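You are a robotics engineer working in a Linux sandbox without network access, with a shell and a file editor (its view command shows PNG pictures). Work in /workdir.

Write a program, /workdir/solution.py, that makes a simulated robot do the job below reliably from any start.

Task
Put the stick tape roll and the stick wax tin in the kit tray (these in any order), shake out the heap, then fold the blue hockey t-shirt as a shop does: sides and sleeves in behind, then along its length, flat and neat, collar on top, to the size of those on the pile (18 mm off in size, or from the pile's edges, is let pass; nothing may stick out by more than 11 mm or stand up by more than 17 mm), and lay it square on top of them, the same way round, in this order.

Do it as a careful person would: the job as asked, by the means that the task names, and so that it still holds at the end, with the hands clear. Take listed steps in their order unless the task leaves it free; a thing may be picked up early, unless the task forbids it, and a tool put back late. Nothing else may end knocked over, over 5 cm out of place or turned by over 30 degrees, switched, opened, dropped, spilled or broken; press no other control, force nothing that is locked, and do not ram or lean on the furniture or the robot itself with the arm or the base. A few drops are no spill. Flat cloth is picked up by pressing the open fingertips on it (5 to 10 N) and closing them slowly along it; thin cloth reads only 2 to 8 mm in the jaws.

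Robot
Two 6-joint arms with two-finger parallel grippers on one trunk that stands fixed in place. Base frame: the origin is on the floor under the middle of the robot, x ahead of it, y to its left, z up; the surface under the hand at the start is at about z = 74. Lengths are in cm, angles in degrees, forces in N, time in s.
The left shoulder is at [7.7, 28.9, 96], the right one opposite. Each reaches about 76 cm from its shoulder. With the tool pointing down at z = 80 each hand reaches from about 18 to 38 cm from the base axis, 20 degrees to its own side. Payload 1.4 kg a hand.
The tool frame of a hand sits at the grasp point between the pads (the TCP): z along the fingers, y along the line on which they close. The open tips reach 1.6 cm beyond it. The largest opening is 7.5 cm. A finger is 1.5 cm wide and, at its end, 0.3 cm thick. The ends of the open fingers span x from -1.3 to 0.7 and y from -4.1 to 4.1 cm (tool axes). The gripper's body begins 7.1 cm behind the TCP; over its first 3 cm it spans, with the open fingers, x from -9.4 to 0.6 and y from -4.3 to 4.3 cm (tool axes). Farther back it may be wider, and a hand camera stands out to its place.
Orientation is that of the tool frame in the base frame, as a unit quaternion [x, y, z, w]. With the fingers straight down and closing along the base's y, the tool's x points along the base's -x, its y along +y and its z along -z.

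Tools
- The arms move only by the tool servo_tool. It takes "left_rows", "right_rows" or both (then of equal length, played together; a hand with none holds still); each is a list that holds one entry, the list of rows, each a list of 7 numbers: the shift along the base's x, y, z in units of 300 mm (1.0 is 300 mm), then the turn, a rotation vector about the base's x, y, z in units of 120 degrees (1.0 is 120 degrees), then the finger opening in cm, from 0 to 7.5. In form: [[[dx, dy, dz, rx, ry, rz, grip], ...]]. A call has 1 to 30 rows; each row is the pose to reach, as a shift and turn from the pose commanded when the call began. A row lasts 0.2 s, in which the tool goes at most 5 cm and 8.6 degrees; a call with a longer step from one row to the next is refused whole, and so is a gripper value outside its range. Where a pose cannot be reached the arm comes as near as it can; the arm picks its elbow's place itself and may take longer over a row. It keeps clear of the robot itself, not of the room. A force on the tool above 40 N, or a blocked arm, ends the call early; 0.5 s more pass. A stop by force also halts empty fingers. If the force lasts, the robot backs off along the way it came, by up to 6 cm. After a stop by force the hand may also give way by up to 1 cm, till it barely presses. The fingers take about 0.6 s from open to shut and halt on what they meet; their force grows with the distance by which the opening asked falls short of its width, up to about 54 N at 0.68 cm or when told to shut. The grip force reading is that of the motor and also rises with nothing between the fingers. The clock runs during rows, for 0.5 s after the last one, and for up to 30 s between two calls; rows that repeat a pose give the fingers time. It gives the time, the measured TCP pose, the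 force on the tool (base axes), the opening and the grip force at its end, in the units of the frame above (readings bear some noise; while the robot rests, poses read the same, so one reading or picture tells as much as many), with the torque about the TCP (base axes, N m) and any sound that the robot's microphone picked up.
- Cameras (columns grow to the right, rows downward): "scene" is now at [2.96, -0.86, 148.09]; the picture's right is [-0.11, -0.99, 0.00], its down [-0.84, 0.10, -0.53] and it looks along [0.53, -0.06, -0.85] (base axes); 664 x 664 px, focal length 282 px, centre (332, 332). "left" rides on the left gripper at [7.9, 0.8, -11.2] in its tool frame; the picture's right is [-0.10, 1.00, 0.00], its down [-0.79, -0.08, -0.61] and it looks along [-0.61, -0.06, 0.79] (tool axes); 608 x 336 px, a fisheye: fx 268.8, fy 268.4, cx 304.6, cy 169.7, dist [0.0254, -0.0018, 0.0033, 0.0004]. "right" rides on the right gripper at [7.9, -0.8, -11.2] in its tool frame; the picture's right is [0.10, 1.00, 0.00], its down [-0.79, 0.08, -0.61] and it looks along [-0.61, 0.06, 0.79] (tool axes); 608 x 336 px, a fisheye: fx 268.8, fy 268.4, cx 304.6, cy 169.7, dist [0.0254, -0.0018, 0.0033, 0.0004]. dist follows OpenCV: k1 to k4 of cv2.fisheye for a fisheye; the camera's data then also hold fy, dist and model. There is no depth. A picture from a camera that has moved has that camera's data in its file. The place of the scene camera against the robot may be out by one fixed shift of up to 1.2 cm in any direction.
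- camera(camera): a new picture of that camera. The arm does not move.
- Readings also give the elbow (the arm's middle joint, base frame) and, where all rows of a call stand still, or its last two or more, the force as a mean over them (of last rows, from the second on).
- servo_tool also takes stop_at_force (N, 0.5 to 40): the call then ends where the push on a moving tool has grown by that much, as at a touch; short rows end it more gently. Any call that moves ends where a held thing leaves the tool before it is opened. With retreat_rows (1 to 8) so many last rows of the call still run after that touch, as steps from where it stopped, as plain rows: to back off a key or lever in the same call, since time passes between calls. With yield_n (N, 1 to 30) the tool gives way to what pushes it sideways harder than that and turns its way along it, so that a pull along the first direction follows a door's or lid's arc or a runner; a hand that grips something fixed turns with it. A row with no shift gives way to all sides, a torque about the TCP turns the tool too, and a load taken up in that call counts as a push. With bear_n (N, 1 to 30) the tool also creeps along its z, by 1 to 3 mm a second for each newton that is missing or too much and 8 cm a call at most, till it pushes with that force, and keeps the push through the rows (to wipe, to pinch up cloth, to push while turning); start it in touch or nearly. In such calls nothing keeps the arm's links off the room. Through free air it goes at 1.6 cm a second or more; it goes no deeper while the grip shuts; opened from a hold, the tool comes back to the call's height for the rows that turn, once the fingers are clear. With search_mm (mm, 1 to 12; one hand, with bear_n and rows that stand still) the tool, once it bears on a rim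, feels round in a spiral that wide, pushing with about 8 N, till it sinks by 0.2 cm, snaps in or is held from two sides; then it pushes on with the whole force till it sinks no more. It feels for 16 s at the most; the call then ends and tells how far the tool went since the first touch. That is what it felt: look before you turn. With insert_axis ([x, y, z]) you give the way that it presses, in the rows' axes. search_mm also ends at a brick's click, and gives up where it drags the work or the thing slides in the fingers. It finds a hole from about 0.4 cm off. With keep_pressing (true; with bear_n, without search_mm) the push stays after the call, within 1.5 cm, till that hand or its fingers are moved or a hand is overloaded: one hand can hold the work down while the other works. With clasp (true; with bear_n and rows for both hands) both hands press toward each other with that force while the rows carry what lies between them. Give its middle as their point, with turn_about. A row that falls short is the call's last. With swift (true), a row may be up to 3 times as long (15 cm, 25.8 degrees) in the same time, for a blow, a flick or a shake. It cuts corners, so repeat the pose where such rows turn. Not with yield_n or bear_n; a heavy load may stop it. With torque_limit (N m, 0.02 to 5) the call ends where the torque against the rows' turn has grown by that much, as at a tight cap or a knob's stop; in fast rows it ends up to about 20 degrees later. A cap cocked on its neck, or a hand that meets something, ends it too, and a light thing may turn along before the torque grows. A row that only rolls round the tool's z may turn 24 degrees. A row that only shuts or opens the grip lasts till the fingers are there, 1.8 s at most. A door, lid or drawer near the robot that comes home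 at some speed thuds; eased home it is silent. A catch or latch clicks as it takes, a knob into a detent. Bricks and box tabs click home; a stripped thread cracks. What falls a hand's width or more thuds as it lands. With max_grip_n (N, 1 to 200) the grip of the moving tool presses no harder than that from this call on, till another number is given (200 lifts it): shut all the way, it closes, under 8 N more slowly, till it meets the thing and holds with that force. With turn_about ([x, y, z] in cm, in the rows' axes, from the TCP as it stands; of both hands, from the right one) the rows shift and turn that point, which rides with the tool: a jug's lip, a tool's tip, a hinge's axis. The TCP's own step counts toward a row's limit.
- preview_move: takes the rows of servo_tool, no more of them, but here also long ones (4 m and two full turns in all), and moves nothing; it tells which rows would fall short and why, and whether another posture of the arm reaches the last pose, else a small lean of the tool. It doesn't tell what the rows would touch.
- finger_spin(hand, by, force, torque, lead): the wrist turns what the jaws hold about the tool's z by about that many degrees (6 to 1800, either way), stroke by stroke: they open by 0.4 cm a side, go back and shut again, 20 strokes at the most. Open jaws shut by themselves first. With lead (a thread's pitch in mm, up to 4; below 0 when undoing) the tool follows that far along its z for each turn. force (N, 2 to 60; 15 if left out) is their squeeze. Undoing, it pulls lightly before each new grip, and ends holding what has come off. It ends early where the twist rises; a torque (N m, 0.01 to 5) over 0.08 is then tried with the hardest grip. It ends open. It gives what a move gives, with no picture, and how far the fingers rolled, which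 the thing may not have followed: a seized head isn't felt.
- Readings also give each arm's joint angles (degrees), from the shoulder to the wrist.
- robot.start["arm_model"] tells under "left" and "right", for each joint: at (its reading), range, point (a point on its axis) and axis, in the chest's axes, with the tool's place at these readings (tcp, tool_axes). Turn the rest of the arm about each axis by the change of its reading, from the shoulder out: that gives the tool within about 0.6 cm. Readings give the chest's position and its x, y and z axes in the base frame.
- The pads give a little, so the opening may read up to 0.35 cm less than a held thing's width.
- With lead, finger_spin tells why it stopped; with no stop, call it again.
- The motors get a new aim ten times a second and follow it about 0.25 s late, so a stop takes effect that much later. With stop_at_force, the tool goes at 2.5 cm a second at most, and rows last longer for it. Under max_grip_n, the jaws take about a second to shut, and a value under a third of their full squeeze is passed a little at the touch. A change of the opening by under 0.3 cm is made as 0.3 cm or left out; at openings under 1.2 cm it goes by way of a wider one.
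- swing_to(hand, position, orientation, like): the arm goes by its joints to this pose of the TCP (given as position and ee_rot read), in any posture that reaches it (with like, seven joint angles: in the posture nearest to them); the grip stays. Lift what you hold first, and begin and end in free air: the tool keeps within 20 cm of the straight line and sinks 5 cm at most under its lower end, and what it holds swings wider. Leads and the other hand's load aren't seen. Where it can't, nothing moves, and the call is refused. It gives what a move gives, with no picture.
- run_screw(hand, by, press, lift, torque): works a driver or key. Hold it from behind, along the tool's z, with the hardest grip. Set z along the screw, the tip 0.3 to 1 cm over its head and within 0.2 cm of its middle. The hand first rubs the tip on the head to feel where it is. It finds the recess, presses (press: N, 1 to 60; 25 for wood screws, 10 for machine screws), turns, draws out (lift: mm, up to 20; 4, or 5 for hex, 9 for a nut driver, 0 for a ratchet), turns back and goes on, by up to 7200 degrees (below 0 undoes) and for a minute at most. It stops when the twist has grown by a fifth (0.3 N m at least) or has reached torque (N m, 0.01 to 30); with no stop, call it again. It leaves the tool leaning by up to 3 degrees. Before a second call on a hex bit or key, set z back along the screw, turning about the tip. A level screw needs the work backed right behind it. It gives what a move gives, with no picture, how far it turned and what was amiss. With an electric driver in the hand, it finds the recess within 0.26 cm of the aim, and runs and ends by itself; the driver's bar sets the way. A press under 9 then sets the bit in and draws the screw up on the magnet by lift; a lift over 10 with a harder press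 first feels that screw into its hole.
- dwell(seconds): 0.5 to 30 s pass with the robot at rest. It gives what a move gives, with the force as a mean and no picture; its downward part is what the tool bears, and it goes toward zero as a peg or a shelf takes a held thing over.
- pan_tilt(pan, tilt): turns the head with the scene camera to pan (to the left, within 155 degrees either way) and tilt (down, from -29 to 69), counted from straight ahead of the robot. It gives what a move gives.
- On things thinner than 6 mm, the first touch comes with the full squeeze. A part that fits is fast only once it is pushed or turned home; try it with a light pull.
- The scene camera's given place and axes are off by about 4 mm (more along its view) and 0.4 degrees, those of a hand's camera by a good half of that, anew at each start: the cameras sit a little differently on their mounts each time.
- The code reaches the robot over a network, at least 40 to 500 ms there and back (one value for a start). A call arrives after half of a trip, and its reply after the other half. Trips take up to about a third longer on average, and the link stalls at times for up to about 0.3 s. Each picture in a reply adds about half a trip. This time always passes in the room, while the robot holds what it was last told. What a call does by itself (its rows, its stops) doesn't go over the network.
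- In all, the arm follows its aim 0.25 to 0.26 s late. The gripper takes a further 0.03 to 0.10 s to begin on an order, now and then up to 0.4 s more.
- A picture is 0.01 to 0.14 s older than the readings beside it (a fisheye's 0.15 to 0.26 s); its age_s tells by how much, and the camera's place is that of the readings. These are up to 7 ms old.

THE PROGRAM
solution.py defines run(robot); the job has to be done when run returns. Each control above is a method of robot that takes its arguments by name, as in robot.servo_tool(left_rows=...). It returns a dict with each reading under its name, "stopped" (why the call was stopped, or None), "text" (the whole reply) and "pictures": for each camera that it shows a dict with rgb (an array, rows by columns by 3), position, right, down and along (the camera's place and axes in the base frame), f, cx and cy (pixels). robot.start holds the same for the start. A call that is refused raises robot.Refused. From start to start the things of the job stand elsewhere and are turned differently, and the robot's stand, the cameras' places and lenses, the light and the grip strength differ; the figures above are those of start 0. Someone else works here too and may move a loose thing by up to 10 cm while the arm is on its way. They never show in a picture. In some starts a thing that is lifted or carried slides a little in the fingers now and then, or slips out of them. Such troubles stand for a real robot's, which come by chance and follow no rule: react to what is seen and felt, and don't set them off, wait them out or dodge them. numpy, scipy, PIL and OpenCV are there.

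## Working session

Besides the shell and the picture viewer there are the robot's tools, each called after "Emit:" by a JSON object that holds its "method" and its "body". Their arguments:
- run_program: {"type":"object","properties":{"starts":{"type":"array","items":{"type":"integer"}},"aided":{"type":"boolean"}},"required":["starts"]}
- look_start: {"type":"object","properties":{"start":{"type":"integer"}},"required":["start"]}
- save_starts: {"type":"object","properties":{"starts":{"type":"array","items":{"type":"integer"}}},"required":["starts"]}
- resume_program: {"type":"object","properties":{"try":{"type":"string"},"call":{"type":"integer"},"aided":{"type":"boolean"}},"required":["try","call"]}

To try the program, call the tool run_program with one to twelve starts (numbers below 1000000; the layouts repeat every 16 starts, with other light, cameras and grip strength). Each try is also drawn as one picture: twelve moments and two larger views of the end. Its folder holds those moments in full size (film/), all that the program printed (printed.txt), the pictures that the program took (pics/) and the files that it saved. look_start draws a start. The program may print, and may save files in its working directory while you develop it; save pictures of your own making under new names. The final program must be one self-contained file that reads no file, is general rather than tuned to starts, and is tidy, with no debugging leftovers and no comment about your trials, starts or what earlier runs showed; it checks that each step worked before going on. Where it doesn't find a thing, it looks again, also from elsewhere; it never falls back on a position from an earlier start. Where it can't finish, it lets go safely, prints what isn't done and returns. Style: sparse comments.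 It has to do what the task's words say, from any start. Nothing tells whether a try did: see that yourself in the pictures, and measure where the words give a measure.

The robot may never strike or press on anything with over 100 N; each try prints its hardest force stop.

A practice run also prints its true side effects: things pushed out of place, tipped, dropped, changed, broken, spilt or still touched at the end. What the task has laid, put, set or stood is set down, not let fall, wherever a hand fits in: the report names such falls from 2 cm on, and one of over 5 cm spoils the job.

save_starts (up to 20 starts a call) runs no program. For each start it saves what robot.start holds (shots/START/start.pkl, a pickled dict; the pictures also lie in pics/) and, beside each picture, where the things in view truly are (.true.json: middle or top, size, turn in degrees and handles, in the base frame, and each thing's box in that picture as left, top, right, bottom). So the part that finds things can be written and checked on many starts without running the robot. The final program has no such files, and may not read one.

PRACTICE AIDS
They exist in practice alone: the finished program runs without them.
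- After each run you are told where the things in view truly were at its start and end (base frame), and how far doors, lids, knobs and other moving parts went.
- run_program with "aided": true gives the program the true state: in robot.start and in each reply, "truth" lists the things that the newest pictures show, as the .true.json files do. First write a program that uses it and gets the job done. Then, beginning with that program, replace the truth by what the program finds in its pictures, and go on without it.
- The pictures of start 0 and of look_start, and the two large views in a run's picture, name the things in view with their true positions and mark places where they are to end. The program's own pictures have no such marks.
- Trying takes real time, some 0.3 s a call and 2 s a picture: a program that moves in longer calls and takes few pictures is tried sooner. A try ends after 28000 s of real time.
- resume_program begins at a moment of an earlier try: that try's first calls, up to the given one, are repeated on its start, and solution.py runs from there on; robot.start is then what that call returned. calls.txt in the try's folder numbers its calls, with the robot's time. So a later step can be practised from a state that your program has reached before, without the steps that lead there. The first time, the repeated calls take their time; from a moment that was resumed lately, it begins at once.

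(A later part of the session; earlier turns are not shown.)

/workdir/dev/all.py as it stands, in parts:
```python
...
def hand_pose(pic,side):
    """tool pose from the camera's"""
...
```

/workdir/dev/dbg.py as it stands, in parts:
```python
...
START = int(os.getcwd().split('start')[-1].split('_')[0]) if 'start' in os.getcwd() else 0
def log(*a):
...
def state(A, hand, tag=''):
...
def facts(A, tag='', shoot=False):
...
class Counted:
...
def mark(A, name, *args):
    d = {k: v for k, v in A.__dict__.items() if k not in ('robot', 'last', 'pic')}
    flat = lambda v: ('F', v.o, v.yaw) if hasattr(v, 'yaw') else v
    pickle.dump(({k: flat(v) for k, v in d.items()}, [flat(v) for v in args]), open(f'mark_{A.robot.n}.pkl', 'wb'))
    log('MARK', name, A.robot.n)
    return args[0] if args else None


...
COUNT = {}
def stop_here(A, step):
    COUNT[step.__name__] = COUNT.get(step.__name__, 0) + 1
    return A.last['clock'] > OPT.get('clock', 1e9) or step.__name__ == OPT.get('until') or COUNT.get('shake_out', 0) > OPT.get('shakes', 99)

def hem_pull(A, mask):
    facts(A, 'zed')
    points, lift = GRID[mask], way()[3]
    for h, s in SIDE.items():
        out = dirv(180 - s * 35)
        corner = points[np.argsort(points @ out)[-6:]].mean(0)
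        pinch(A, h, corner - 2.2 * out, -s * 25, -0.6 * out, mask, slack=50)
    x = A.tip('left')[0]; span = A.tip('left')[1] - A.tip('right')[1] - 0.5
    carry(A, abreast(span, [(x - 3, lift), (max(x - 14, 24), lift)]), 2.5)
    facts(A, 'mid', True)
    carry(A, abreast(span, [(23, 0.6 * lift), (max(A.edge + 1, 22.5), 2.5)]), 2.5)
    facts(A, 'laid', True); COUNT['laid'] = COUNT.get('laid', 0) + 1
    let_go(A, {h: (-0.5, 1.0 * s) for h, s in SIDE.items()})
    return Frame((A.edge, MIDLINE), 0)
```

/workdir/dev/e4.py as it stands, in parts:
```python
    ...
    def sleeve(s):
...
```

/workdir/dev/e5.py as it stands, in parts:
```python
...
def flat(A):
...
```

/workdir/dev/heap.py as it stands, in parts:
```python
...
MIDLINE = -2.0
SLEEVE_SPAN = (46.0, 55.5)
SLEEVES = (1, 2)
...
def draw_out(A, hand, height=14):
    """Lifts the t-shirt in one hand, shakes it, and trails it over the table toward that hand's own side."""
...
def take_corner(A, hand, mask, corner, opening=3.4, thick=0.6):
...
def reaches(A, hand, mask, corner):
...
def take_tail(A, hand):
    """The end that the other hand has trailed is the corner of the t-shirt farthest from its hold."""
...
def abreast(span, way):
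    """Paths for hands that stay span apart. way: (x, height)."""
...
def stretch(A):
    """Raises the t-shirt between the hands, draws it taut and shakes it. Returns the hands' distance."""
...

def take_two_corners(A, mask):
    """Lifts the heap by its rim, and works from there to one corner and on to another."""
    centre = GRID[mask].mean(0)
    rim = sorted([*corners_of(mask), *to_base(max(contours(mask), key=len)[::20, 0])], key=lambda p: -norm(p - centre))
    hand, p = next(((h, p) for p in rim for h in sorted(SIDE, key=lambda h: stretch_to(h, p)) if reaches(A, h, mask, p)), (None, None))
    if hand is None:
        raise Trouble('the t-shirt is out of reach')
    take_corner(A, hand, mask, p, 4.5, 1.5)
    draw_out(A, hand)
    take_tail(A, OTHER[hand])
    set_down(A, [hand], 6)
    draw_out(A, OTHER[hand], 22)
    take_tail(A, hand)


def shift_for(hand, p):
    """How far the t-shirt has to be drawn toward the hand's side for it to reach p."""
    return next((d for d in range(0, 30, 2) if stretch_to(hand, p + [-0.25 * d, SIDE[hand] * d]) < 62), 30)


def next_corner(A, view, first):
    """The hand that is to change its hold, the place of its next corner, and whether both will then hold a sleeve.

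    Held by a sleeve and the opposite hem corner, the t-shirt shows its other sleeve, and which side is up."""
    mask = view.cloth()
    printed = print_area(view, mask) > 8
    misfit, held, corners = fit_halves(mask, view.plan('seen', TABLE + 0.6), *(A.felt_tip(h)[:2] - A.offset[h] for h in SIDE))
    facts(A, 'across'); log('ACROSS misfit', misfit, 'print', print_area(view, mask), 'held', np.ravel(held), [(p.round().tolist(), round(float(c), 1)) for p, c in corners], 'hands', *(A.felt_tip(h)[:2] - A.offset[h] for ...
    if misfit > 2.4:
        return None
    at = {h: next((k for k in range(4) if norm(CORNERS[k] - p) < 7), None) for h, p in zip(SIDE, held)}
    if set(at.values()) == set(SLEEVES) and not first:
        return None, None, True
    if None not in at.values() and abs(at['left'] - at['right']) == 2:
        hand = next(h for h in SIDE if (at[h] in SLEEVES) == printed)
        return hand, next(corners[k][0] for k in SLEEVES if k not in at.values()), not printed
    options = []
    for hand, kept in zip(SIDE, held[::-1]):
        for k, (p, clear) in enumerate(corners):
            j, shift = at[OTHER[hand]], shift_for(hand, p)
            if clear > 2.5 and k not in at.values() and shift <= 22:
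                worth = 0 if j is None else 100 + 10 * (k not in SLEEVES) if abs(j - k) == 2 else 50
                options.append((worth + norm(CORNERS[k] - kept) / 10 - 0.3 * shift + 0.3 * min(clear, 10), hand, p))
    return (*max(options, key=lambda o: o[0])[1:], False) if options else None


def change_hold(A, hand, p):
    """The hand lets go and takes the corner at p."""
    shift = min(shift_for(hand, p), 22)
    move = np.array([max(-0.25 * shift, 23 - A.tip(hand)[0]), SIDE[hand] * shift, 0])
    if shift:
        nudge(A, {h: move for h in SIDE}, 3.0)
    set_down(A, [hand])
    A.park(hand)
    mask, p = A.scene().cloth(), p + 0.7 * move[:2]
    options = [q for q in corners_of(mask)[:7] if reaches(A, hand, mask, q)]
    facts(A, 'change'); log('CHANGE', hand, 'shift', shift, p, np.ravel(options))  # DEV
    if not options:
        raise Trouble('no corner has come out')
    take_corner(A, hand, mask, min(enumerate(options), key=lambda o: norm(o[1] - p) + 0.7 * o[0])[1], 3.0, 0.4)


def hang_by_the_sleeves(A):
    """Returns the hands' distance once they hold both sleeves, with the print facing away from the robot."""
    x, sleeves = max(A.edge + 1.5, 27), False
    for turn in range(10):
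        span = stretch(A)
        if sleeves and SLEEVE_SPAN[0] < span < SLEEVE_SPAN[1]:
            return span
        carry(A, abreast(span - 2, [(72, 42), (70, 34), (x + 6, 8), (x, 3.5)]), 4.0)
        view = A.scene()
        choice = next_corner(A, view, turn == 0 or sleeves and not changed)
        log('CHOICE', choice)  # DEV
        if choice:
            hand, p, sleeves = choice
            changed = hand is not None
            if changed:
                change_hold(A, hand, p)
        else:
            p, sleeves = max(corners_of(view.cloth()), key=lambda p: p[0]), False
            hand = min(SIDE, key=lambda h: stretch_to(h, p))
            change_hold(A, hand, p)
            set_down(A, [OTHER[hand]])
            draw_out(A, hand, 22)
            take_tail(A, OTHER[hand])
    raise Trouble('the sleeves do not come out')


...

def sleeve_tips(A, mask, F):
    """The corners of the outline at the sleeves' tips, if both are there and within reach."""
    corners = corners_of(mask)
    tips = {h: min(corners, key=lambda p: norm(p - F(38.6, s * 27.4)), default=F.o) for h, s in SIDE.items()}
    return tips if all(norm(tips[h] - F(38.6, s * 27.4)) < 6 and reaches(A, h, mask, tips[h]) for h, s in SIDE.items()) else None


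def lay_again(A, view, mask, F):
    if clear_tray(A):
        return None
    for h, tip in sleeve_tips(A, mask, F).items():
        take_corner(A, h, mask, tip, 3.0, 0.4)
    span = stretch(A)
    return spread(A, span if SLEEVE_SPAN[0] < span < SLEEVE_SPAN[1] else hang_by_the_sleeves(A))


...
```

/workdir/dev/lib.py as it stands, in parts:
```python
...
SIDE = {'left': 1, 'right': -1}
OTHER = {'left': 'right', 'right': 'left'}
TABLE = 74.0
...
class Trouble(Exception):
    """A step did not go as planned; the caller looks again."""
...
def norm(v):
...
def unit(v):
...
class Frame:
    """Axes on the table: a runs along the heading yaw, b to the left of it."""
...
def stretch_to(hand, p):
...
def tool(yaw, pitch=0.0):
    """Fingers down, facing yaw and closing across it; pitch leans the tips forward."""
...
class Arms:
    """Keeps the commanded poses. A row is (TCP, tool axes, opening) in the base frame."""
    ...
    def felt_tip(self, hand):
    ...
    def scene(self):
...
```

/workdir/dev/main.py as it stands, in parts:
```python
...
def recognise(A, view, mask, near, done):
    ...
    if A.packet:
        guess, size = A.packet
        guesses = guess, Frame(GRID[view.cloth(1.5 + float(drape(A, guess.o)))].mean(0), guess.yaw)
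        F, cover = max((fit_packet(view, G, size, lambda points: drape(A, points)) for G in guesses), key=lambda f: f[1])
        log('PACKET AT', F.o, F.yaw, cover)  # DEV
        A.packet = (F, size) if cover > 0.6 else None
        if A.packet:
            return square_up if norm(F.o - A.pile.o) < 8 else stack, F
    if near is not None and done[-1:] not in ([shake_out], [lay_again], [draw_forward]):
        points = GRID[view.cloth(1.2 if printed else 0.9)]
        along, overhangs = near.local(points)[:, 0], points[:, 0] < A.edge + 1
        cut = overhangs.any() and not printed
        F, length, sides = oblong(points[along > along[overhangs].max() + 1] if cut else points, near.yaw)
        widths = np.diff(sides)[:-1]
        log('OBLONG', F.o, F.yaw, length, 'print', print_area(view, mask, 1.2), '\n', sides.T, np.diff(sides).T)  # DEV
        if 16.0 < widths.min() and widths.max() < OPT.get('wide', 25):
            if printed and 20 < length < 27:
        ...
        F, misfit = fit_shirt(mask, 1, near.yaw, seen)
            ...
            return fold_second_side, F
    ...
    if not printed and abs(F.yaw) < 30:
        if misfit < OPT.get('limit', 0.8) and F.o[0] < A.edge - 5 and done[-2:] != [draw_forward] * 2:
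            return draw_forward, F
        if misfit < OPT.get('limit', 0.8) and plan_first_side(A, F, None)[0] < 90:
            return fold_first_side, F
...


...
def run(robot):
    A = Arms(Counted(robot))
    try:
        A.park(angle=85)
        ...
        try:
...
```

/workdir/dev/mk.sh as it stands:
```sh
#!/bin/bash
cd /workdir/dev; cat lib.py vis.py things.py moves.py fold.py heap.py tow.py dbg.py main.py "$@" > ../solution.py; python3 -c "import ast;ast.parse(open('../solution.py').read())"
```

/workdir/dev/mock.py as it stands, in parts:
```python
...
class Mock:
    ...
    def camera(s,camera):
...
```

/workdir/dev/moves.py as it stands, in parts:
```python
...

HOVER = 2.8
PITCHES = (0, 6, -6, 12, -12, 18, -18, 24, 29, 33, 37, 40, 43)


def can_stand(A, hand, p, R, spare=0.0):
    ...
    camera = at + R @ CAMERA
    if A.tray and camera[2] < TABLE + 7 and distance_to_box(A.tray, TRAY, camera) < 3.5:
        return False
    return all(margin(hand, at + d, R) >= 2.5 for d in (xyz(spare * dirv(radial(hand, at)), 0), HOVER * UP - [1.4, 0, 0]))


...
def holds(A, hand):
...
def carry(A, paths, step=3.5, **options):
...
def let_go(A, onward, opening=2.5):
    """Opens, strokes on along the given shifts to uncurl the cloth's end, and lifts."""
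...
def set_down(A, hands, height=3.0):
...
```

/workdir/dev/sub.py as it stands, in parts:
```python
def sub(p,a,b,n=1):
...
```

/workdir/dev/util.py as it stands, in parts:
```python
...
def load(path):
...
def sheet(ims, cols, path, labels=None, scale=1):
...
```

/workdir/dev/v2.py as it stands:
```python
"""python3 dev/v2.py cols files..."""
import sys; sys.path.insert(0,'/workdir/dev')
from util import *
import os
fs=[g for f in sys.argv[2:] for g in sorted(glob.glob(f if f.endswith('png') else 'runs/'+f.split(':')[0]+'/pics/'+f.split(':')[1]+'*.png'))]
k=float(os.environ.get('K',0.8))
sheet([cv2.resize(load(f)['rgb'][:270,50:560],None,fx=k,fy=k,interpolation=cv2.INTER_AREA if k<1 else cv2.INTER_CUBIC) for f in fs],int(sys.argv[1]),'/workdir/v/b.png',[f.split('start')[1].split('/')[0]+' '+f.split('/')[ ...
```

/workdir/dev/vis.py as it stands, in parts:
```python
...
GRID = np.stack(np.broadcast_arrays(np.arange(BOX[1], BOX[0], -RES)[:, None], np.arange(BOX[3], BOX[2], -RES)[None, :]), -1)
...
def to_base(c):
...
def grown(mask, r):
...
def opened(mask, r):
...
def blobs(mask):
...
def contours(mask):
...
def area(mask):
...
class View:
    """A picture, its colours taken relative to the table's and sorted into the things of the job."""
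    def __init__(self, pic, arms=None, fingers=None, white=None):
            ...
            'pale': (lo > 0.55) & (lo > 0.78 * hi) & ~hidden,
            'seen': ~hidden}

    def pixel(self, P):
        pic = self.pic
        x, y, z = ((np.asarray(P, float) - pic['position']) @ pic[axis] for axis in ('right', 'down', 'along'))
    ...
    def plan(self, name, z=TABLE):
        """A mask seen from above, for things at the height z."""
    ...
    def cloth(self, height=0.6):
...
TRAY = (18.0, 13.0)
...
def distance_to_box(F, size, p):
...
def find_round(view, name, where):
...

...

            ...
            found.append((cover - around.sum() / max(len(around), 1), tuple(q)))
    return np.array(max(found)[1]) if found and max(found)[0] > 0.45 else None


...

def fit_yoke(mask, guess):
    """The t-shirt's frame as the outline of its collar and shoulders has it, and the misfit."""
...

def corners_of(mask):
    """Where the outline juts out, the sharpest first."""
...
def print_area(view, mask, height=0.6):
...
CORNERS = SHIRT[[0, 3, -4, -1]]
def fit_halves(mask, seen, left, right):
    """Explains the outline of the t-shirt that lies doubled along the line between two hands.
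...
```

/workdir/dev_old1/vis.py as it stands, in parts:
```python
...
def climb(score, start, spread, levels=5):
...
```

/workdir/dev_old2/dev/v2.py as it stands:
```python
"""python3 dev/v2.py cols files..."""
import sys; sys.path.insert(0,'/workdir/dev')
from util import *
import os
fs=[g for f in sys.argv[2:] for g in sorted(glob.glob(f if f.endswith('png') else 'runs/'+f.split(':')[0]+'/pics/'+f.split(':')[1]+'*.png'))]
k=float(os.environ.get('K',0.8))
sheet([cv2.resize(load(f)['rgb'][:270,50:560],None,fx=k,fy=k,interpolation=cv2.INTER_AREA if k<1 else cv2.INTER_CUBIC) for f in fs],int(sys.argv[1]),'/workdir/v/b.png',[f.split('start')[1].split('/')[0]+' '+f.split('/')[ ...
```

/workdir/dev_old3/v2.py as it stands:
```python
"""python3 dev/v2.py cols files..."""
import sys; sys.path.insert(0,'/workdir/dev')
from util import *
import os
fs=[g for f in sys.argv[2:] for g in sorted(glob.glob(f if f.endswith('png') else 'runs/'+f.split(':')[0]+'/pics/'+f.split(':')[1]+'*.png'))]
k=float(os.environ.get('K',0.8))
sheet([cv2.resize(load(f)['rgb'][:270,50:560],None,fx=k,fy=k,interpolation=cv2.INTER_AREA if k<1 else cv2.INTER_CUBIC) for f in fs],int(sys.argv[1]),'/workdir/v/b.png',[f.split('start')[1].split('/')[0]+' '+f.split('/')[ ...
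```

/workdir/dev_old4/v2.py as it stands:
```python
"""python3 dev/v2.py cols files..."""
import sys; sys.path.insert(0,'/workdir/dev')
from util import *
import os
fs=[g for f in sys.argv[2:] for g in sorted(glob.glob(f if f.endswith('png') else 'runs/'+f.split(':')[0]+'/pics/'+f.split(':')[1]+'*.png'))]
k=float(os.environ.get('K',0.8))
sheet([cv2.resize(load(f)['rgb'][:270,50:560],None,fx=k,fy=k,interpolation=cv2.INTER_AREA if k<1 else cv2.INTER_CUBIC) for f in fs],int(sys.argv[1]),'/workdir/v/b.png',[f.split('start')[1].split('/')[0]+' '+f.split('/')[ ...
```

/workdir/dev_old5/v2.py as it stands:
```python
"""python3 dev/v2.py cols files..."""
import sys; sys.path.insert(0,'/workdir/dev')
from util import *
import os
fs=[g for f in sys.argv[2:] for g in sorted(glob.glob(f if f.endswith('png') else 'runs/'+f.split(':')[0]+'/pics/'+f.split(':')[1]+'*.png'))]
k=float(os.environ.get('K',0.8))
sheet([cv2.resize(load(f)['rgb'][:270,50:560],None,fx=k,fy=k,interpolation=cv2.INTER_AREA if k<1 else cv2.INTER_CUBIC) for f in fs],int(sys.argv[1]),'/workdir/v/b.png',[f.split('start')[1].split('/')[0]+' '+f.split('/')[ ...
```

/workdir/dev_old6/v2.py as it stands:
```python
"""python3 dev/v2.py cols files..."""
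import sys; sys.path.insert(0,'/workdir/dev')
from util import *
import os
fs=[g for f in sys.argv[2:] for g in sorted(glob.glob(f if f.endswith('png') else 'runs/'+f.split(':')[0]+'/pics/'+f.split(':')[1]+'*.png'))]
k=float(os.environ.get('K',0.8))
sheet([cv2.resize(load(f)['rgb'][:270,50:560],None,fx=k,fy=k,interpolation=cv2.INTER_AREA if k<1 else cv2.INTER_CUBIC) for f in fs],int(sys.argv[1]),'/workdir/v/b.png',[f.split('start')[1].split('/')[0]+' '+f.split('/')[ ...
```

```bash
cd /workdir; awk '/MARK fold_strip/{c++} c>=2' runs/024_start1/log.txt | head -45 | cut -c1-190
```

```text
MARK fold_strip 144
pull 0 (16, np.float64(0.48))
  outline left at [57.9  5.5] was [-1. -2.] now [-0.1 -1.8] misfit 0.14 pitch 29.0 yaw -31.16
  outline left at [57.9  5.5] was [-0.3 -1.6] now [-1.2 -0.7] misfit 0.11 pitch 29.0 yaw -31.16
touch    t=250.3 real=1829 left tip [57.8  3.9 75.1] cmd [57.8  3.9 75.1] F [-5.1, 2.1, 5.0] w 2.98 gf 0.0 
    miss [-0.9  0.7] along, across [-1.1  0.1]
  outline left at [57.9  5.5] was [-1.  -0.9] now [-1.  -0.9] misfit 0.11 pitch 29.0 yaw -31.16
touch    t=253.9 real=1871 left tip [56.8  4.6 75.1] cmd [56.9  4.6 75.1] F [-2.6, 1.8, 8.8] w 2.98 gf 0.1 
    miss [ 0.1 -0. ] along, across [ 0.1 -0. ]
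shut     t=257.1 real=1913 left tip [57.1  4.2 75.1] cmd [57.1  4.2 75.1] F [-3.7, 1.2, 7.4] w 0.32 gf 42.0 
closed   t=257.1 real=1913 left tip [57.1  4.2 75.1] cmd [57.1  4.2 75.1] F [-3.7, 1.2, 7.4] w 0.32 gf 42.0 
  outline right at [ 56.4 -10.9] was [-1.1 -1.1] now [-0.5 -0.8] misfit 0.1 pitch 18.0 yaw 32.84
  outline right at [ 56.4 -10.9] was [-0.6 -0.9] now [-0.8 -0.9] misfit 0.09 pitch 18.0 yaw 32.84
touch    t=264.3 real=2033 right tip [ 55.9 -11.9  74.3] cmd [ 55.9 -11.9  74.3] F [-5.3, -1.4, 5.6] w 2.98 gf 0.1 
    miss [-0.3  0.1] along, across [-0.2  0.2]
shut     t=266.9 real=2072 right tip [ 56.1 -11.7  74.2] cmd [ 56.1 -11.7  74.3] F [1.6, 1.6, 10.4] w 0.27 gf 54.2 
closed   t=266.9 real=2072 right tip [ 56.1 -11.7  74.2] cmd [ 56.1 -11.7  74.3] F [1.6, 1.6, 10.4] w 0.27 gf 54.2 
  PTS ahead t=269 hR(26.4,-9.3,75.0) hL(26.3,-4.1,75.7) sL(64.7,-2.7,77.9) sR(63.9,-0.1,77.5) nk(72.2,-0.2,78.6) top 82.5
HEM draw 16 [26.2 -3. ] 0.84 span 7.97 361.81
HEM [30.2 -4.6] 3.94
  sights left 10.7 2.3 [11.1  8. ]
  sights right 11.7 0.7 [11.5 -8.1]
  sights left 7.5 2.0 [7.5 8.6]
  sights right 6.6 1.9 [ 6.8 -7.4]
  PTS down t=278 hR(26.6,-9.4,75.1) hL(26.5,-4.3,75.8) sL(32.8,-5.4,74.7) sR(33.2,-4.0,74.5) nk(35.3,-1.9,76.5) top 78.7
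  PTS look t=291 hR(26.6,-9.5,75.1) hL(26.5,-4.4,75.7) sL(32.8,-5.4,74.8) sR(33.2,-4.0,74.5) nk(30.0,-1.8,76.1) top 80.1
OBLONG [48.9 -3.3] 181.81 23.21 print 64.19 
 [[-10.1 -10.4 -10.5 -10.8 -10.9 -11.  -11.  -10.8  -9.7]
 [ 10.4  10.3  10.5  10.7  10.9  10.8  11.   10.7  10.1]] [[20.5 20.8 21.  21.5 21.8 21.8 22.  21.5 19.8]]
MARK measure_packet 175
  PTS packet t=294 hR(26.6,-9.5,75.1) hL(26.5,-4.4,75.7) sL(32.8,-5.4,74.8) sR(33.2,-4.0,74.5) nk(30.0,-1.8,76.1) top 80.1
PACKET [48.9 -3.2] 182.02 [23.2 21.5] print 63.44 pile [ 46.  -72.4] 26.19 
 [[-10.1 -10.4 -10.5 -10.8 -10.9 -11.  -11.1 -10.9  -9.7]
 [ 10.4  10.4  10.5  10.7  10.9  10.8  11.   10.6  10.3]]
back 0 [0, 8, 19, 41, 76, 124, 186, 261, 350, 456]
  outline right at [46.9  4.4] was [-0.9 -1. ] now [-0.9  0.4] misfit 0.7 pitch 18.0 yaw 92.02
  outline right at [46.9  4.4] was [-0.8  0.1] now [-1.1 -1.3] misfit 0.65 pitch 18.0 yaw 92.02
touch    t=306.4 real=2480 right tip [46.5  4.1 74.9] cmd [46.4  4.  74.9] F [-0.4, -1.3, 6.3] w 4.56 gf 0.6 
    miss [-0.6 -0.6] along, across [-0.6  0.6]
shut     t=314.2 real=2646 right tip [46.7  4.4 74.8] cmd [46.7  4.4 74.8] F [-0.1, -0.1, 8.1] w 0.73 gf 10.6 
wait     t=315.6 real=2687 right tip [46.7  4.4 74.8] cmd [46.7  4.4 74.8] F [-0.5, 0.3, 7.1] w 0.73 gf 10.5 
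wait     t=317.0 real=2719 right tip [46.8  4.5 75. ] cmd [46.7  4.4 75.3] F [-2.7, -1.8, 3.5] w 0.73 gf 9.3 
wait     t=318.4 real=2748 right tip [46.7  4.5 75.1] cmd [46.7  4.4 75.8] F [-1.5, -0.1, 1.9] w 0.71 gf 10.1 
closed   t=318.4 real=2748 right tip [46.7  4.5 75.1] cmd [46.7  4.4 75.8] F [-1.5, -0.1, 1.9] w 0.71 gf 10.1 
  PTS tow t=325 hR(54.7,-31.2,75.0) hL(59.4,-33.5,75.6) sL(55.4,-38.9,74.8) sR(56.5,-39.7,74.5) nk(62.9,-34.3,75.4) top 82.2
```

```bash
cd /workdir; R=runs/024_start15/pics; K=1.0 python3 dev/v2.py 3 $R/098_left.png $R/101_left.png $R/105_left.png $R/130_left.png $R/136_left.png $R/141_left.png
```

```text
(no output)
```

View /workdir/v/b.png

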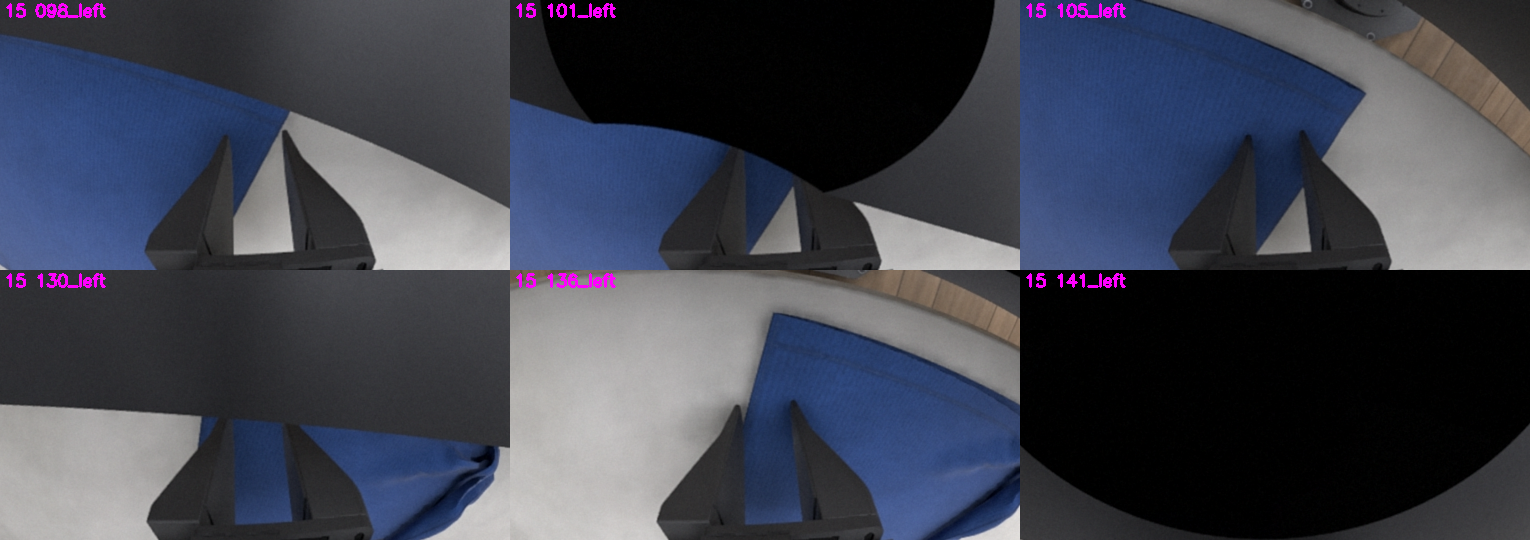

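```bash
cd /workdir; for r in 024_start1 024_start15 023_start2 023_start3 023_start4 023_start12 023_start15; do echo $r; grep -E 'PTS (packet|look|end|fail)' runs/$r/log.txt | tail -3 | cut -c1-150; done; ls runs/023_start*/tags/*pile*png runs/023_start*/tags/*strip*png
```

```text
024_start1
  PTS packet t=294 hR(26.6,-9.5,75.1) hL(26.5,-4.4,75.7) sL(32.8,-5.4,74.8) sR(33.2,-4.0,74.5) nk(30.0,-1.8,76.1) top 80.1
  PTS look t=344 hR(52.4,-63.8,79.2) hL(54.9,-69.2,79.5) sL(47.9,-71.2,79.0) sR(48.7,-72.2,78.7) nk(56.4,-72.4,79.4) top 81.9
  PTS fail t=344 hR(52.4,-63.8,79.2) hL(54.9,-69.2,79.5) sL(47.9,-71.2,79.0) sR(48.7,-72.2,78.7) nk(56.4,-72.4,79.4) top 81.9
024_start15
  PTS packet t=282 hR(22.1,-1.6,76.2) hL(27.1,12.7,75.0) sL(32.7,1.5,74.5) sR(35.9,-1.0,76.0) nk(23.1,1.5,76.1) top 78.2
  PTS look t=337 hR(49.4,-77.8,80.7) hL(47.2,-91.1,77.3) sL(39.7,-81.9,78.6) sR(35.5,-80.2,79.3) nk(47.6,-80.8,79.8) top 82.0
  PTS fail t=337 hR(49.4,-77.8,80.7) hL(47.2,-91.1,77.3) sL(39.7,-81.9,78.6) sR(35.5,-80.2,79.3) nk(47.6,-80.8,79.8) top 82.0
023_start2
  PTS packet t=258 hR(24.1,1.2,75.0) hL(23.5,5.4,76.0) sL(30.9,-0.7,75.3) sR(31.4,1.4,74.5) nk(23.9,3.7,75.3) top 77.6
  PTS end t=304 hR(53.2,-61.0,79.1) hL(55.7,-64.6,79.8) sL(45.4,-63.0,79.3) sR(46.9,-64.6,78.7) nk(53.4,-64.8,79.1) top 81.6
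  PTS end2 t=341 hR(53.2,-60.9,79.0) hL(55.8,-64.6,79.6) sL(45.5,-63.2,79.2) sR(47.1,-64.5,78.7) nk(53.6,-64.8,79.1) top 81.3
023_start3
  PTS packet t=288 hR(27.0,-3.7,74.9) hL(28.2,0.1,75.6) sL(34.3,-3.3,76.2) sR(38.6,2.4,75.1) nk(27.1,-0.5,76.1) top 78.2
  PTS end t=331 hR(60.1,-62.6,79.1) hL(58.4,-66.4,79.7) sL(51.5,-63.0,80.5) sR(47.4,-67.1,79.0) nk(57.4,-67.4,79.8) top 81.9
  PTS end2 t=369 hR(60.1,-62.6,79.1) hL(58.4,-66.4,79.7) sL(51.7,-63.1,80.1) sR(47.5,-67.1,78.9) nk(57.4,-67.4,79.9) top 81.2
023_start4
  PTS packet t=282 hR(28.9,-4.5,75.6) hL(27.9,-3.2,75.7) sL(37.2,-7.3,76.4) sR(40.9,-5.8,75.2) nk(27.4,-2.8,76.7) top 77.9
  PTS end t=338 hR(52.9,-59.7,79.7) hL(53.6,-60.7,79.8) sL(44.2,-57.7,81.0) sR(40.7,-58.9,79.0) nk(52.8,-62.4,79.4) top 82.3
  PTS end2 t=374 hR(52.9,-59.7,79.7) hL(53.6,-60.7,79.8) sL(44.3,-57.8,80.9) sR(40.7,-58.9,79.0) nk(52.8,-62.4,79.4) top 82.2
023_start12
  PTS packet t=280 hR(26.0,-6.7,75.0) hL(24.8,-0.7,76.0) sL(36.3,-8.0,75.3) sR(37.9,-1.6,74.5) nk(26.6,-2.8,74.7) top 77.6
  PTS end t=321 hR(58.0,-56.4,79.1) hL(59.8,-61.8,79.9) sL(47.3,-57.4,79.6) sR(47.0,-63.5,78.7) nk(56.6,-61.9,79.8) top 81.6
  PTS end2 t=367 hR(58.0,-56.4,79.1) hL(59.9,-61.8,79.8) sL(47.3,-57.5,79.5) sR(47.1,-63.7,78.6) nk(56.6,-62.0,79.8) top 81.6
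023_start15
  PTS packet t=291 hR(20.8,-2.8,75.7) hL(26.1,10.3,74.5) sL(28.4,-1.3,74.5) sR(33.5,-2.8,74.5) nk(19.8,-2.2,75.5) top 77.9
  PTS end t=344 hR(51.2,-80.1,78.8) hL(46.2,-92.4,76.4) sL(43.4,-81.5,78.8) sR(38.9,-80.4,78.6) nk(51.7,-81.3,79.0) top 81.7
  PTS end2 t=387 hR(51.3,-80.2,78.8) hL(46.1,-92.4,76.2) sL(43.6,-81.6,78.7) sR(39.0,-80.6,78.6) nk(51.9,-81.6,78.9) top 81.5
runs/023_start1/tags/0252_strip_right.png
runs/023_start1/tags/0364_pile_right.png
runs/023_start1/tags/0369_pile2_right.png
runs/023_start1/tags/0405_pile3_right.png
runs/023_start12/tags/0211_strip_right.png
runs/023_start12/tags/0325_pile_right.png
runs/023_start12/tags/0330_pile2_right.png
runs/023_start12/tags/0363_pile3_right.png
runs/023_start15/tags/0229_strip_right.png
runs/023_start15/tags/0348_pile_right.png
runs/023_start15/tags/0354_pile2_right.png
runs/023_start15/tags/0383_pile3_right.png
runs/023_start2/tags/0203_strip_right.png
runs/023_start2/tags/0309_pile2_right.png
runs/023_start3/tags/0240_strip_right.png
runs/023_start3/tags/0335_pile_right.png
runs/023_start3/tags/0340_pile2_right.png
runs/023_start3/tags/0365_pile3_right.png
runs/023_start4/tags/0214_strip_right.png
runs/023_start4/tags/0343_pile2_right.png
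```

```bash
cd /workdir; R=runs/023_start; K=1.0 python3 dev/v2.py 3 ${R}12/tags/0325_pile_right.png ${R}12/tags/0330_pile2_right.png ${R}2/tags/0309_pile2_right.png ${R}3/tags/0335_pile_right.png ${R}3/tags/0340_pile2_right.png ${R}3/tags/0365_pile3_right.png ${R}4/tags/0343_pile2_right.png ${R}15/tags/0348_pile_right.png ${R}15/tags/0354_pile2_right.png
```

```text
(no output)
```

View /workdir/v/b.png

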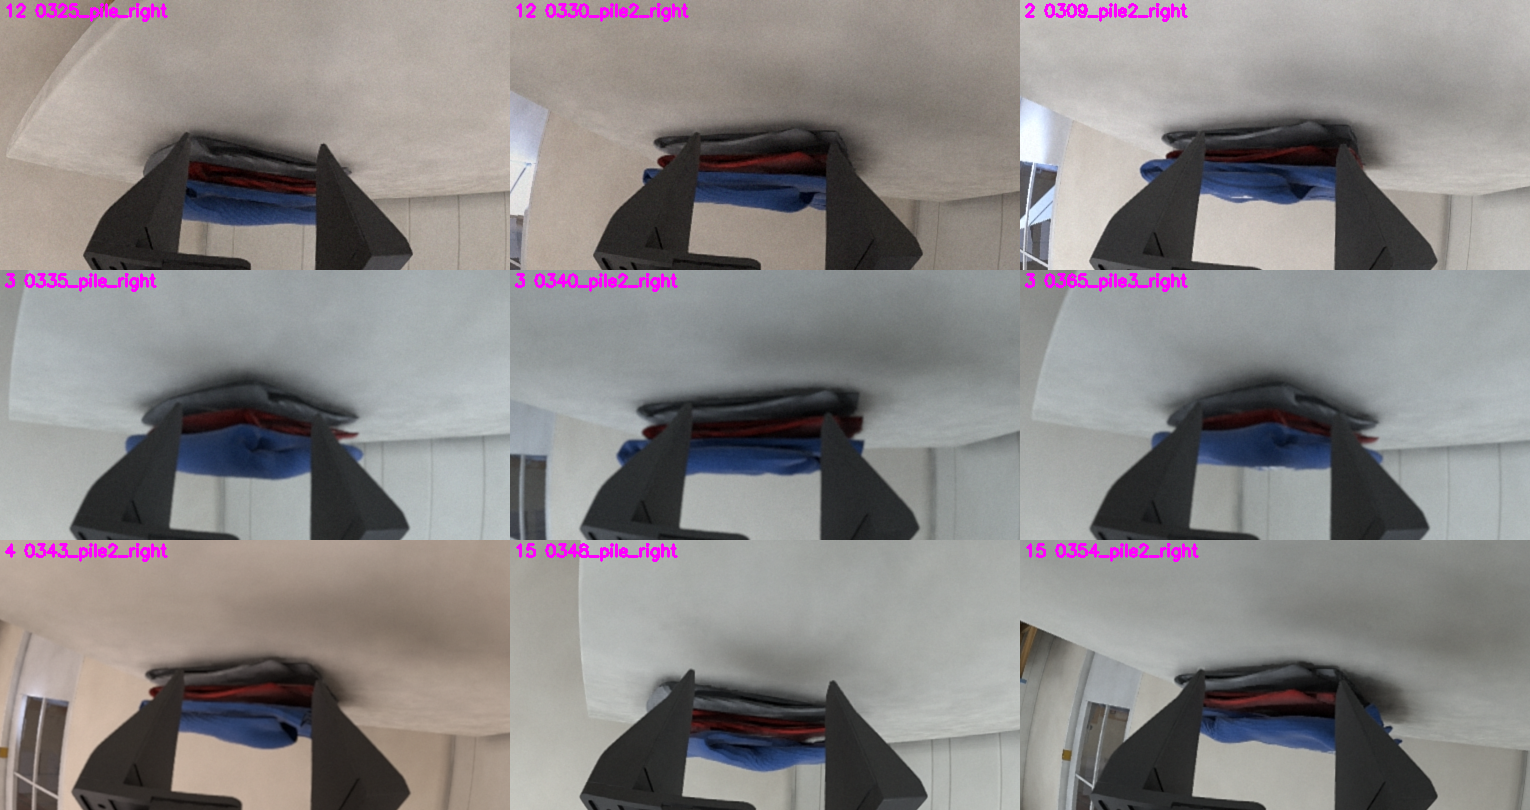

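```bash
cd /workdir/dev; cat sub.py; cat > /tmp/ed1.py <<'EOF'
from sub import sub
import re
# --- dbg
s=open('dbg.py').read()
s=s[:s.index('def hem_pull')]
s=s.replace("""    pickle.dump(({k: flat(v) for k, v in d.items()}, [flat(v) for v in args]), open(f'mark_{A.robot.n}.pkl', 'wb'))
""","""    if d.get('packet'): d['packet'] = None
    pickle.dump(({k: flat(v) for k, v in d.items()}, [flat(v) for v in args]), open(f'mark_{A.robot.n}.pkl', 'wb'))
""")
s=s.replace("or COUNT.get('shake_out', 0) > OPT.get('shakes', 99)","or COUNT.get('shake_out', 0) > OPT.get('shakes', 99) or COUNT.get('laid', 0) >= OPT.get('lays', 99)")
open('dbg.py','w').write(s)
# --- vis
sub('vis.py',"""            'seen': ~hidden}
""","""            'seen': ~hidden}
        if fingers:
            self.masks['seen'] &= ~grown(opened(self.masks['dark'], 6), 4)
""")
sub('vis.py',"""    return np.array(max(found)[1]) if found and max(found)[0] > 0.45 else None
""","""    if found and max(found)[0] > 0.45:
        return np.array(max(found)[1])
    return find_rim(view, where, size / 2) if colour == 'teal' else None


def find_rim(view, where, radius):
    \"\"\"A tin that lies on its lid shows only an arc of the lid's colour.\"\"\"
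    for part in blobs(view.plan('teal', TABLE + 0.5) & where)[:1]:
        arc = GRID[part]
        start = arc.mean(0) + 0.7 * radius * unit(arc.mean(0) - view.pic['position'][:2])
        q, score = climb(lambda q: -np.abs(norm(arc - q) - radius).mean(), start, (0.5, 0.5))
        if score > -0.45 and area(part) > 1.0 and norm(np.ptp(arc, axis=0)) > 1.2 * radius:
            return q
""")
# --- moves
sub('moves.py',"""    if A.tray and camera[2] < TABLE + 7 and distance_to_box(A.tray, TRAY, camera) < 3.5:
""","""    if camera[0] < TRUNK or A.tray and camera[2] < TABLE + 7 and distance_to_box(A.tray, TRAY, camera) < 3.5:
""")
sub('moves.py',"HOVER = 2.8\n","HOVER = 2.8\nTRUNK = 17.0\n")
# --- heap
s=open('heap.py').read()
a=s.index('def take_two_corners'); b=s.index('def shift_for')
s=s[:a]+'''def hang_anew(A, hand, height=22):
    """One hand keeps its hold, and the other takes the corner that then hangs lowest. Returns that other hand."""
    set_down(A, [h for h in SIDE if h != hand and holds(A, h)], 44)
    draw_out(A, hand, height)
    take_tail(A, OTHER[hand])
    return OTHER[hand]


def take_two_corners(A, mask):
    """Lifts the heap by its rim, and works from there to one corner and on to another."""
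    centre = GRID[mask].mean(0)
    rim = sorted([*corners_of(mask), *to_base(max(contours(mask), key=len)[::20, 0])], key=lambda p: -norm(p - centre))
    hand, p = next(((h, p) for p in rim for h in sorted(SIDE, key=lambda h: stretch_to(h, p)) if reaches(A, h, mask, p)), (None, None))
    if hand is None:
        raise Trouble('the t-shirt is out of reach')
    take_corner(A, hand, mask, p, 4.5, 1.5)
    hang_anew(A, hand, 14)
    set_down(A, [hand], 6)
    return hang_anew(A, OTHER[hand])


'''+s[b:]
a=s.index('def next_corner'); b=s.index('def change_hold')
s=s[:a]+'''def next_corner(A, view):
    """The hand that is to change its hold, the place of its next corner, and whether the print is up if that is the second sleeve.

    Held by a sleeve and the opposite hem corner, the t-shirt shows its other sleeve, and which side is up."""
    mask = view.cloth()
    printed = print_area(view, mask) > 8
    misfit, held, corners = fit_halves(mask, view.plan('seen', TABLE + 0.6), *(A.felt_tip(h)[:2] - A.offset[h] for h in SIDE))
    facts(A, 'across'); log('ACROSS misfit', misfit, 'print', print_area(view, mask), 'held', np.ravel(held), [(p.round().tolist(), round(float(c), 1)) for p, c in corners], 'hands', *(A.felt_tip(h)[:2] - A.offset[h] for h in SIDE))  # DEV
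    options = []
    if misfit < 2.4:
        at = {h: next((k for k in range(4) if norm(CORNERS[k] - p) < 7), None) for h, p in zip(SIDE, held)}
        if None not in at.values() and abs(at['left'] - at['right']) == 2:
            hand = next(h for h in SIDE if (at[h] in SLEEVES) == printed)
            return hand, next(corners[k][0] for k in SLEEVES if k not in at.values()), 'print' if printed else 'back'
        for hand, kept in zip(SIDE, held[::-1]):
            for k, (p, clear) in enumerate(corners):
                j, shift = at[OTHER[hand]], shift_for(hand, p)
                if clear > 2.5 and k not in at.values() and shift <= 22:
                    worth = 0 if j is None else 100 + 10 * (k not in SLEEVES) if abs(j - k) == 2 else 50
                    options.append((worth + norm(CORNERS[k] - kept) / 10 - 0.3 * shift + 0.3 * min(clear, 10), hand, p))
    if options:
        worth, hand, p = max(options, key=lambda o: o[0])
        return hand, p, 'diagonal' if worth > 80 else 'corner'
    p = max(corners_of(mask), key=lambda p: p[0])
    return min(SIDE, key=lambda h: stretch_to(h, p)), p, 'corner'


'''+s[b:]
a=s.index('def hang_by_the_sleeves'); b=s.index('def sleeve_tips')
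s=s[:a]+'''def hang_by_the_sleeves(A, hand):
    """Changes holds till both are at the sleeves, with the print facing away. Returns the hands' distance."""
    x, prospect = max(A.edge + 1.5, 27), None
    for _ in range(10):
        span = stretch(A)
        if prospect == 'back' and SLEEVE_SPAN[0] < span < SLEEVE_SPAN[1]:
            return span
        prospect = None
        if span > 43:
            carry(A, abreast(span - 2, [(72, 42), (70, 34), (x + 6, 8), (x, 3.5)]), 4.0)
            hand, p, prospect = next_corner(A, A.scene())
            log('CHOICE', hand, p, prospect)  # DEV
            change_hold(A, hand, p)
        if prospect not in ('back', 'diagonal'):
            hand = hang_anew(A, hand)
    raise Trouble('the sleeves do not come out')


def way():  # DEV
    return OPT['ways'][COUNT.get('laid', 0) % len(OPT['ways'])]  # DEV


def spread(A, span):
    """Lays the yoke out ahead while the body hangs over the table's edge, then draws the body up onto its print."""
    up, far, near, slack, height, step = way()
    x, G = max(A.edge - 6, 20), Frame((max(A.edge - 2, 22.5), MIDLINE), 0)

    def low(x):
        return {h: ([np.array([x + A.offset[h][0], MIDLINE + s * (span - slack) / 2, TABLE + A.floor[h] + height])], tool(0))
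                for h, s in SIDE.items()}

    carry(A, abreast(span - 2, [(x + 2, 44), (x, 38), (x, 22), (A.edge + 5, up + 2), (A.edge + far, up)]), 4.0)
    facts(A, 'yoke', True); log('WAY', way())  # DEV
    carry(A, abreast(span - slack, [(A.edge + far - 1.5, 0.65 * up), (max(A.edge + near, 23) + 2, height + 2)]), 2.5)
    carry(A, low(max(A.edge + near, 23)), 2.5)
    facts(A, 'yoke2', True); state(A, 'left', 'yoke'); state(A, 'right', 'yoke')  # DEV
    carry(A, low(A.edge + 20), step)  # DEV
    facts(A, 'mid', True)  # DEV
    carry(A, low(G.o[0] + 38.5), step)
    facts(A, 'laid', True); state(A, 'left', 'laid'); state(A, 'right', 'laid'); COUNT['laid'] = COUNT.get('laid', 0) + 1  # DEV
    let_go(A, {h: (0, 2.2 * s) for h, s in SIDE.items()})
    return G


'''+s[b:]
s=s.replace("SLEEVE_SPAN = (46.0, 55.5)","SLEEVE_SPAN = (44.0, 57.5)")
s=s.replace("else hang_by_the_sleeves(A))","else hang_by_the_sleeves(A, 'right'))")
s=s.replace("""    take_two_corners(A, mask)
    return spread(A, hang_by_the_sleeves(A))""","""    return spread(A, hang_by_the_sleeves(A, take_two_corners(A, mask)))""")
open('heap.py','w').write(s)
sub('main.py',"([shake_out], [lay_again], [draw_forward])","([shake_out], [lay_again])")
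sub('main.py',"""        if misfit < OPT.get('limit', 0.8) and F.o[0] < A.edge - 5 and done[-2:] != [draw_forward] * 2:
            return draw_forward, F
""","")
sub('main.py',"""    A = Arms(Counted(robot))
""","""    log('WALL', time.time())  # DEV
    if START == 100: return  # DEV
    A = Arms(Counted(robot))
""")
s=open('vis.py').read()
a=s.index('def fit_yoke'); b=s.index('def corners_of')
open('vis.py','w').write(s[:a]+s[b:])
EOF
cp /tmp/ed1.py . && python3 ed1.py && rm ed1.py
cat > o1.py <<'EOF'


_ways = {7: (17, 16, 3, 2, 2.0, 2.5), 9: (15, 12, 2, 1, 2.0, 2.5), 11: (17, 16, 3, 0.5, 1.5, 2.5), 1: (20, 12, 0, 2, 3.0, 2.5),
         23: (15, 18, 6, 1, 2.5, 2.5), 25: (13, 10, 1, 0.5, 2.5, 2.5), 27: (17, 16, 3, 4, 2.0, 2.5), 17: (17, 14, 2, 1, 1.0, 2.5),
         39: (17, 14, 2, 0, 3.5, 2.5), 41: (20, 20, 4, 1, 2.0, 2.5), 43: (17, 14, 2, 1, 2.0, 4.5), 33: (17, 14, 2, 1, 2.0, 1.4)}
OPT = dict(real=1000, low=2.5, ways=[_ways.get(START, _ways[7])], relay=9, lays=1)
EOF
./mk.sh o1.py; cd ..; cat > /tmp/t8.py <<'EOF'
import os
os.environ['MODS']='lib vis things dbg'
exec(open('/workdir/dev/all.py').read())
for n in ('045','047','050','052','056'):
    v=View(load(f'/workdir/runs/024_start6/pics/{n}_scene.png'))
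    print(n, find_round(v,'wax tin',(GRID[...,0]>28)&(GRID[...,1]<50)))
# false alarms: mask out the tin
for i in range(16):
    for f in [f'/workdir/shots/{i}/pics/000_scene.png']+sorted(glob.glob(f'/workdir/runs/024_start{i}/tags/*look_scene.png'))[:3]:
        v=View(load(f)); w=(GRID[...,0]>20)&(GRID[...,1]<55)
        p=find_round(v,'wax tin',w)
        q=None if p is None else find_round(v,'wax tin',w&(norm(GRID-p)>9))
        print(i,p,q,end=' | ')
    print()
ims=[]
for n in ('098','101','105','130','136','119','122','154','157'):
    p=load(f'/workdir/runs/024_start15/pics/{n}_left.png'); v=View(p,fingers=(*hand_pose(p,'left'),2.8))
    im=p['rgb'].copy(); im[~v.masks['seen'],0]=200; ims.append(im[:270,50:560])
sheet(ims,3,'/workdir/v/b.png')
EOF
python3 /tmp/t8.py
```

```text
def sub(p,a,b,n=1):
    p='/workdir/dev/'+p
    s=open(p).read(); assert s.count(a)>=1,(p,a); open(p,'w').write(s.replace(a,b) if n==0 else s.replace(a,b,n))
045 None
047 None
050 None
052 None
056 [63.9  7.7]
0 [42.4 -0.9] None | 0 [67.  35.9] None | 
1 [40.4  4.7] None | 1 [58.   9.4] None | 1 [58.4 34.6] None | 1 [58.4 34.6] None | 
2 [27.9 18.4] None | 2 [42.9 20.8] None | 2 [59.2 35.8] None | 2 [59.2 36.3] None | 
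3 [43.  17.5] None | 
4 [27.7 18.1] None | 
5 [44.4 -4.8] None | 5 [68.4 32.7] None | 
6 [38.1 -4.8] None | 6 [64.1  7.7] None | 
7 [34.4 21.6] None | 7 [54.5 29.1] None | 7 [58.  35.8] None | 7 [58.  35.8] None | 
8 [41.9  6.1] None | 8 [59.5 16.5] None | 8 [58.2 35.2] None | 
9 [38.7 11.9] None | 9 [57.6 28.5] None | 9 [59.8 36.5] None | 9 [59.8 36.5] None | 
10 [30.8 -3.6] None | 10 [47.2  2.9] None | 10 [57.5 35.8] None | 
11 [30.4  7.8] None | 11 [53.3 19.1] None | 11 [58.2 36.8] None | 11 [58.2 36.8] None | 
12 [34.2 11.7] None | 
13 [40.4  4.2] None | 13 [64.3 43.7] None | 
14 [ 37.  -11.5] None | 
15 [39.8 -5.4] None | 15 [48.8 11. ] None | 15 [65.9 36.4] None | 15 [65.8 36.3] None | 
```

View /workdir/v/b.png

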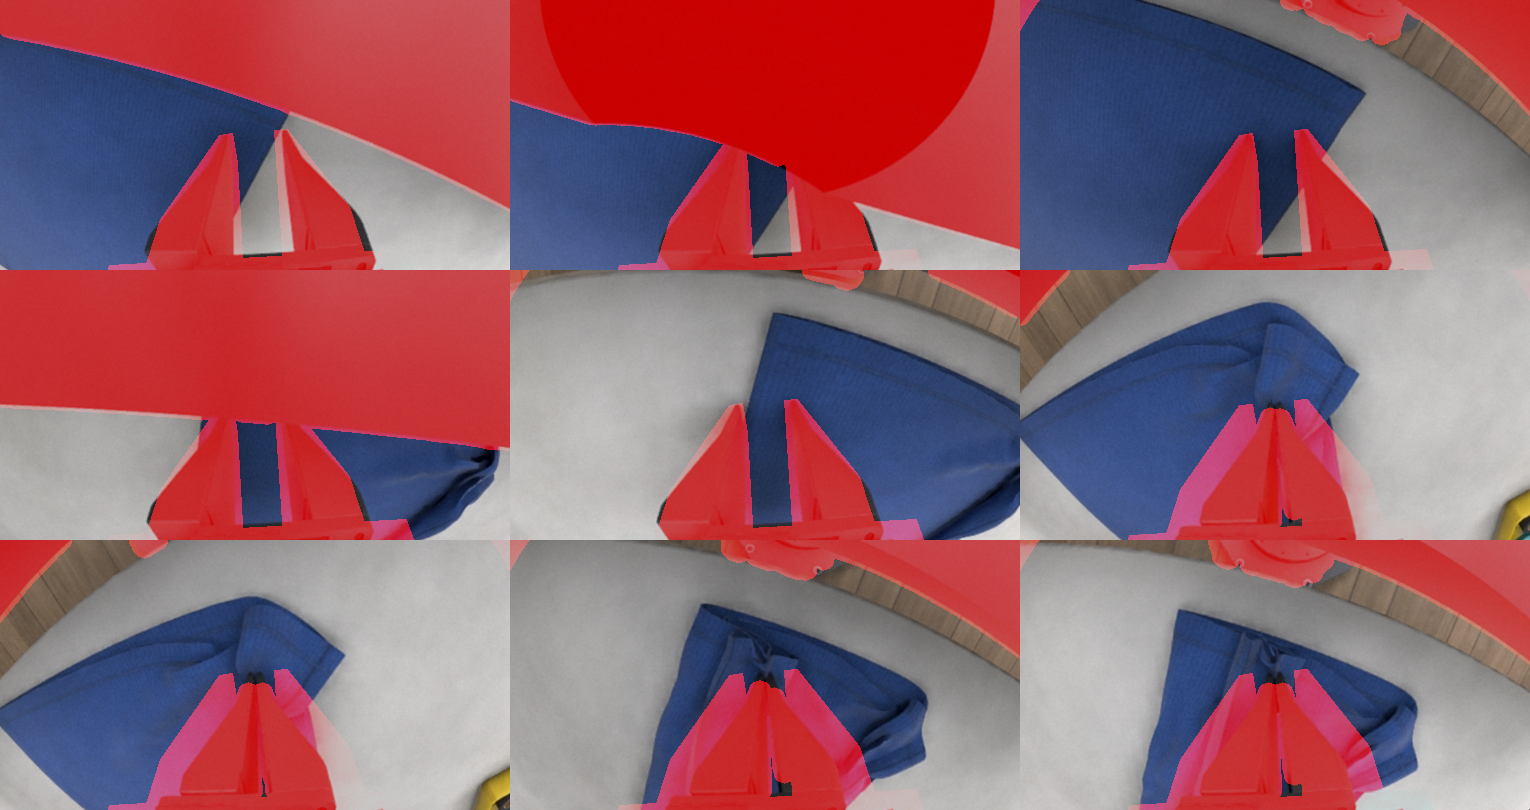

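```bash
cd /workdir; cat > /tmp/t8.py <<'EOF'
import os
os.environ['MODS']='lib vis things dbg'
exec(open('/workdir/dev/all.py').read())
ims=[]
for n in ('045','047','050','052','056','060'):
    p=load(f'/workdir/runs/024_start6/pics/{n}_scene.png'); v=View(p)
    w=(norm(GRID-[64,7])<8)
    m=v.plan('teal',TABLE+0.5)&w
    print(n,[(area(b),np.ptp(GRID[b],axis=0),GRID[b].mean(0)) for b in blobs(m)], area(m))
    u,vv=v.pixel(np.array([64,7,75.])).astype(int)
    im=p['rgb'][vv-20:vv+20,u-20:u+20].copy(); im2=im.copy(); im2[v.masks['teal'][vv-20:vv+20,u-20:u+20]]=(255,0,0)
    ims+=[cv2.resize(x,None,fx=6,fy=6,interpolation=cv2.INTER_NEAREST) for x in (im,im2)]
sheet(ims,6,'/workdir/v/b.png')
EOF
python3 /tmp/t8.py
```

```text
045 [(1.625, array([0.8, 2.8]), array([61.7,  7.6]))] 1.625
047 [(1.625, array([0.8, 2.8]), array([61.7,  7.6]))] 1.625
050 [(1.625, array([0.8, 2.8]), array([61.7,  7.6]))] 1.625
052 [(1.75, array([0.8, 2.2]), array([61.4,  7.3]))] 1.75
056 [(2.4375, array([1.2, 3.5]), array([61.6,  7.6]))] 2.4375
060 [(1.6875, array([0.8, 2.2]), array([61.6,  7.8])), (0.0625, array([0., 0.]), array([62. ,  6.2]))] 1.75
```

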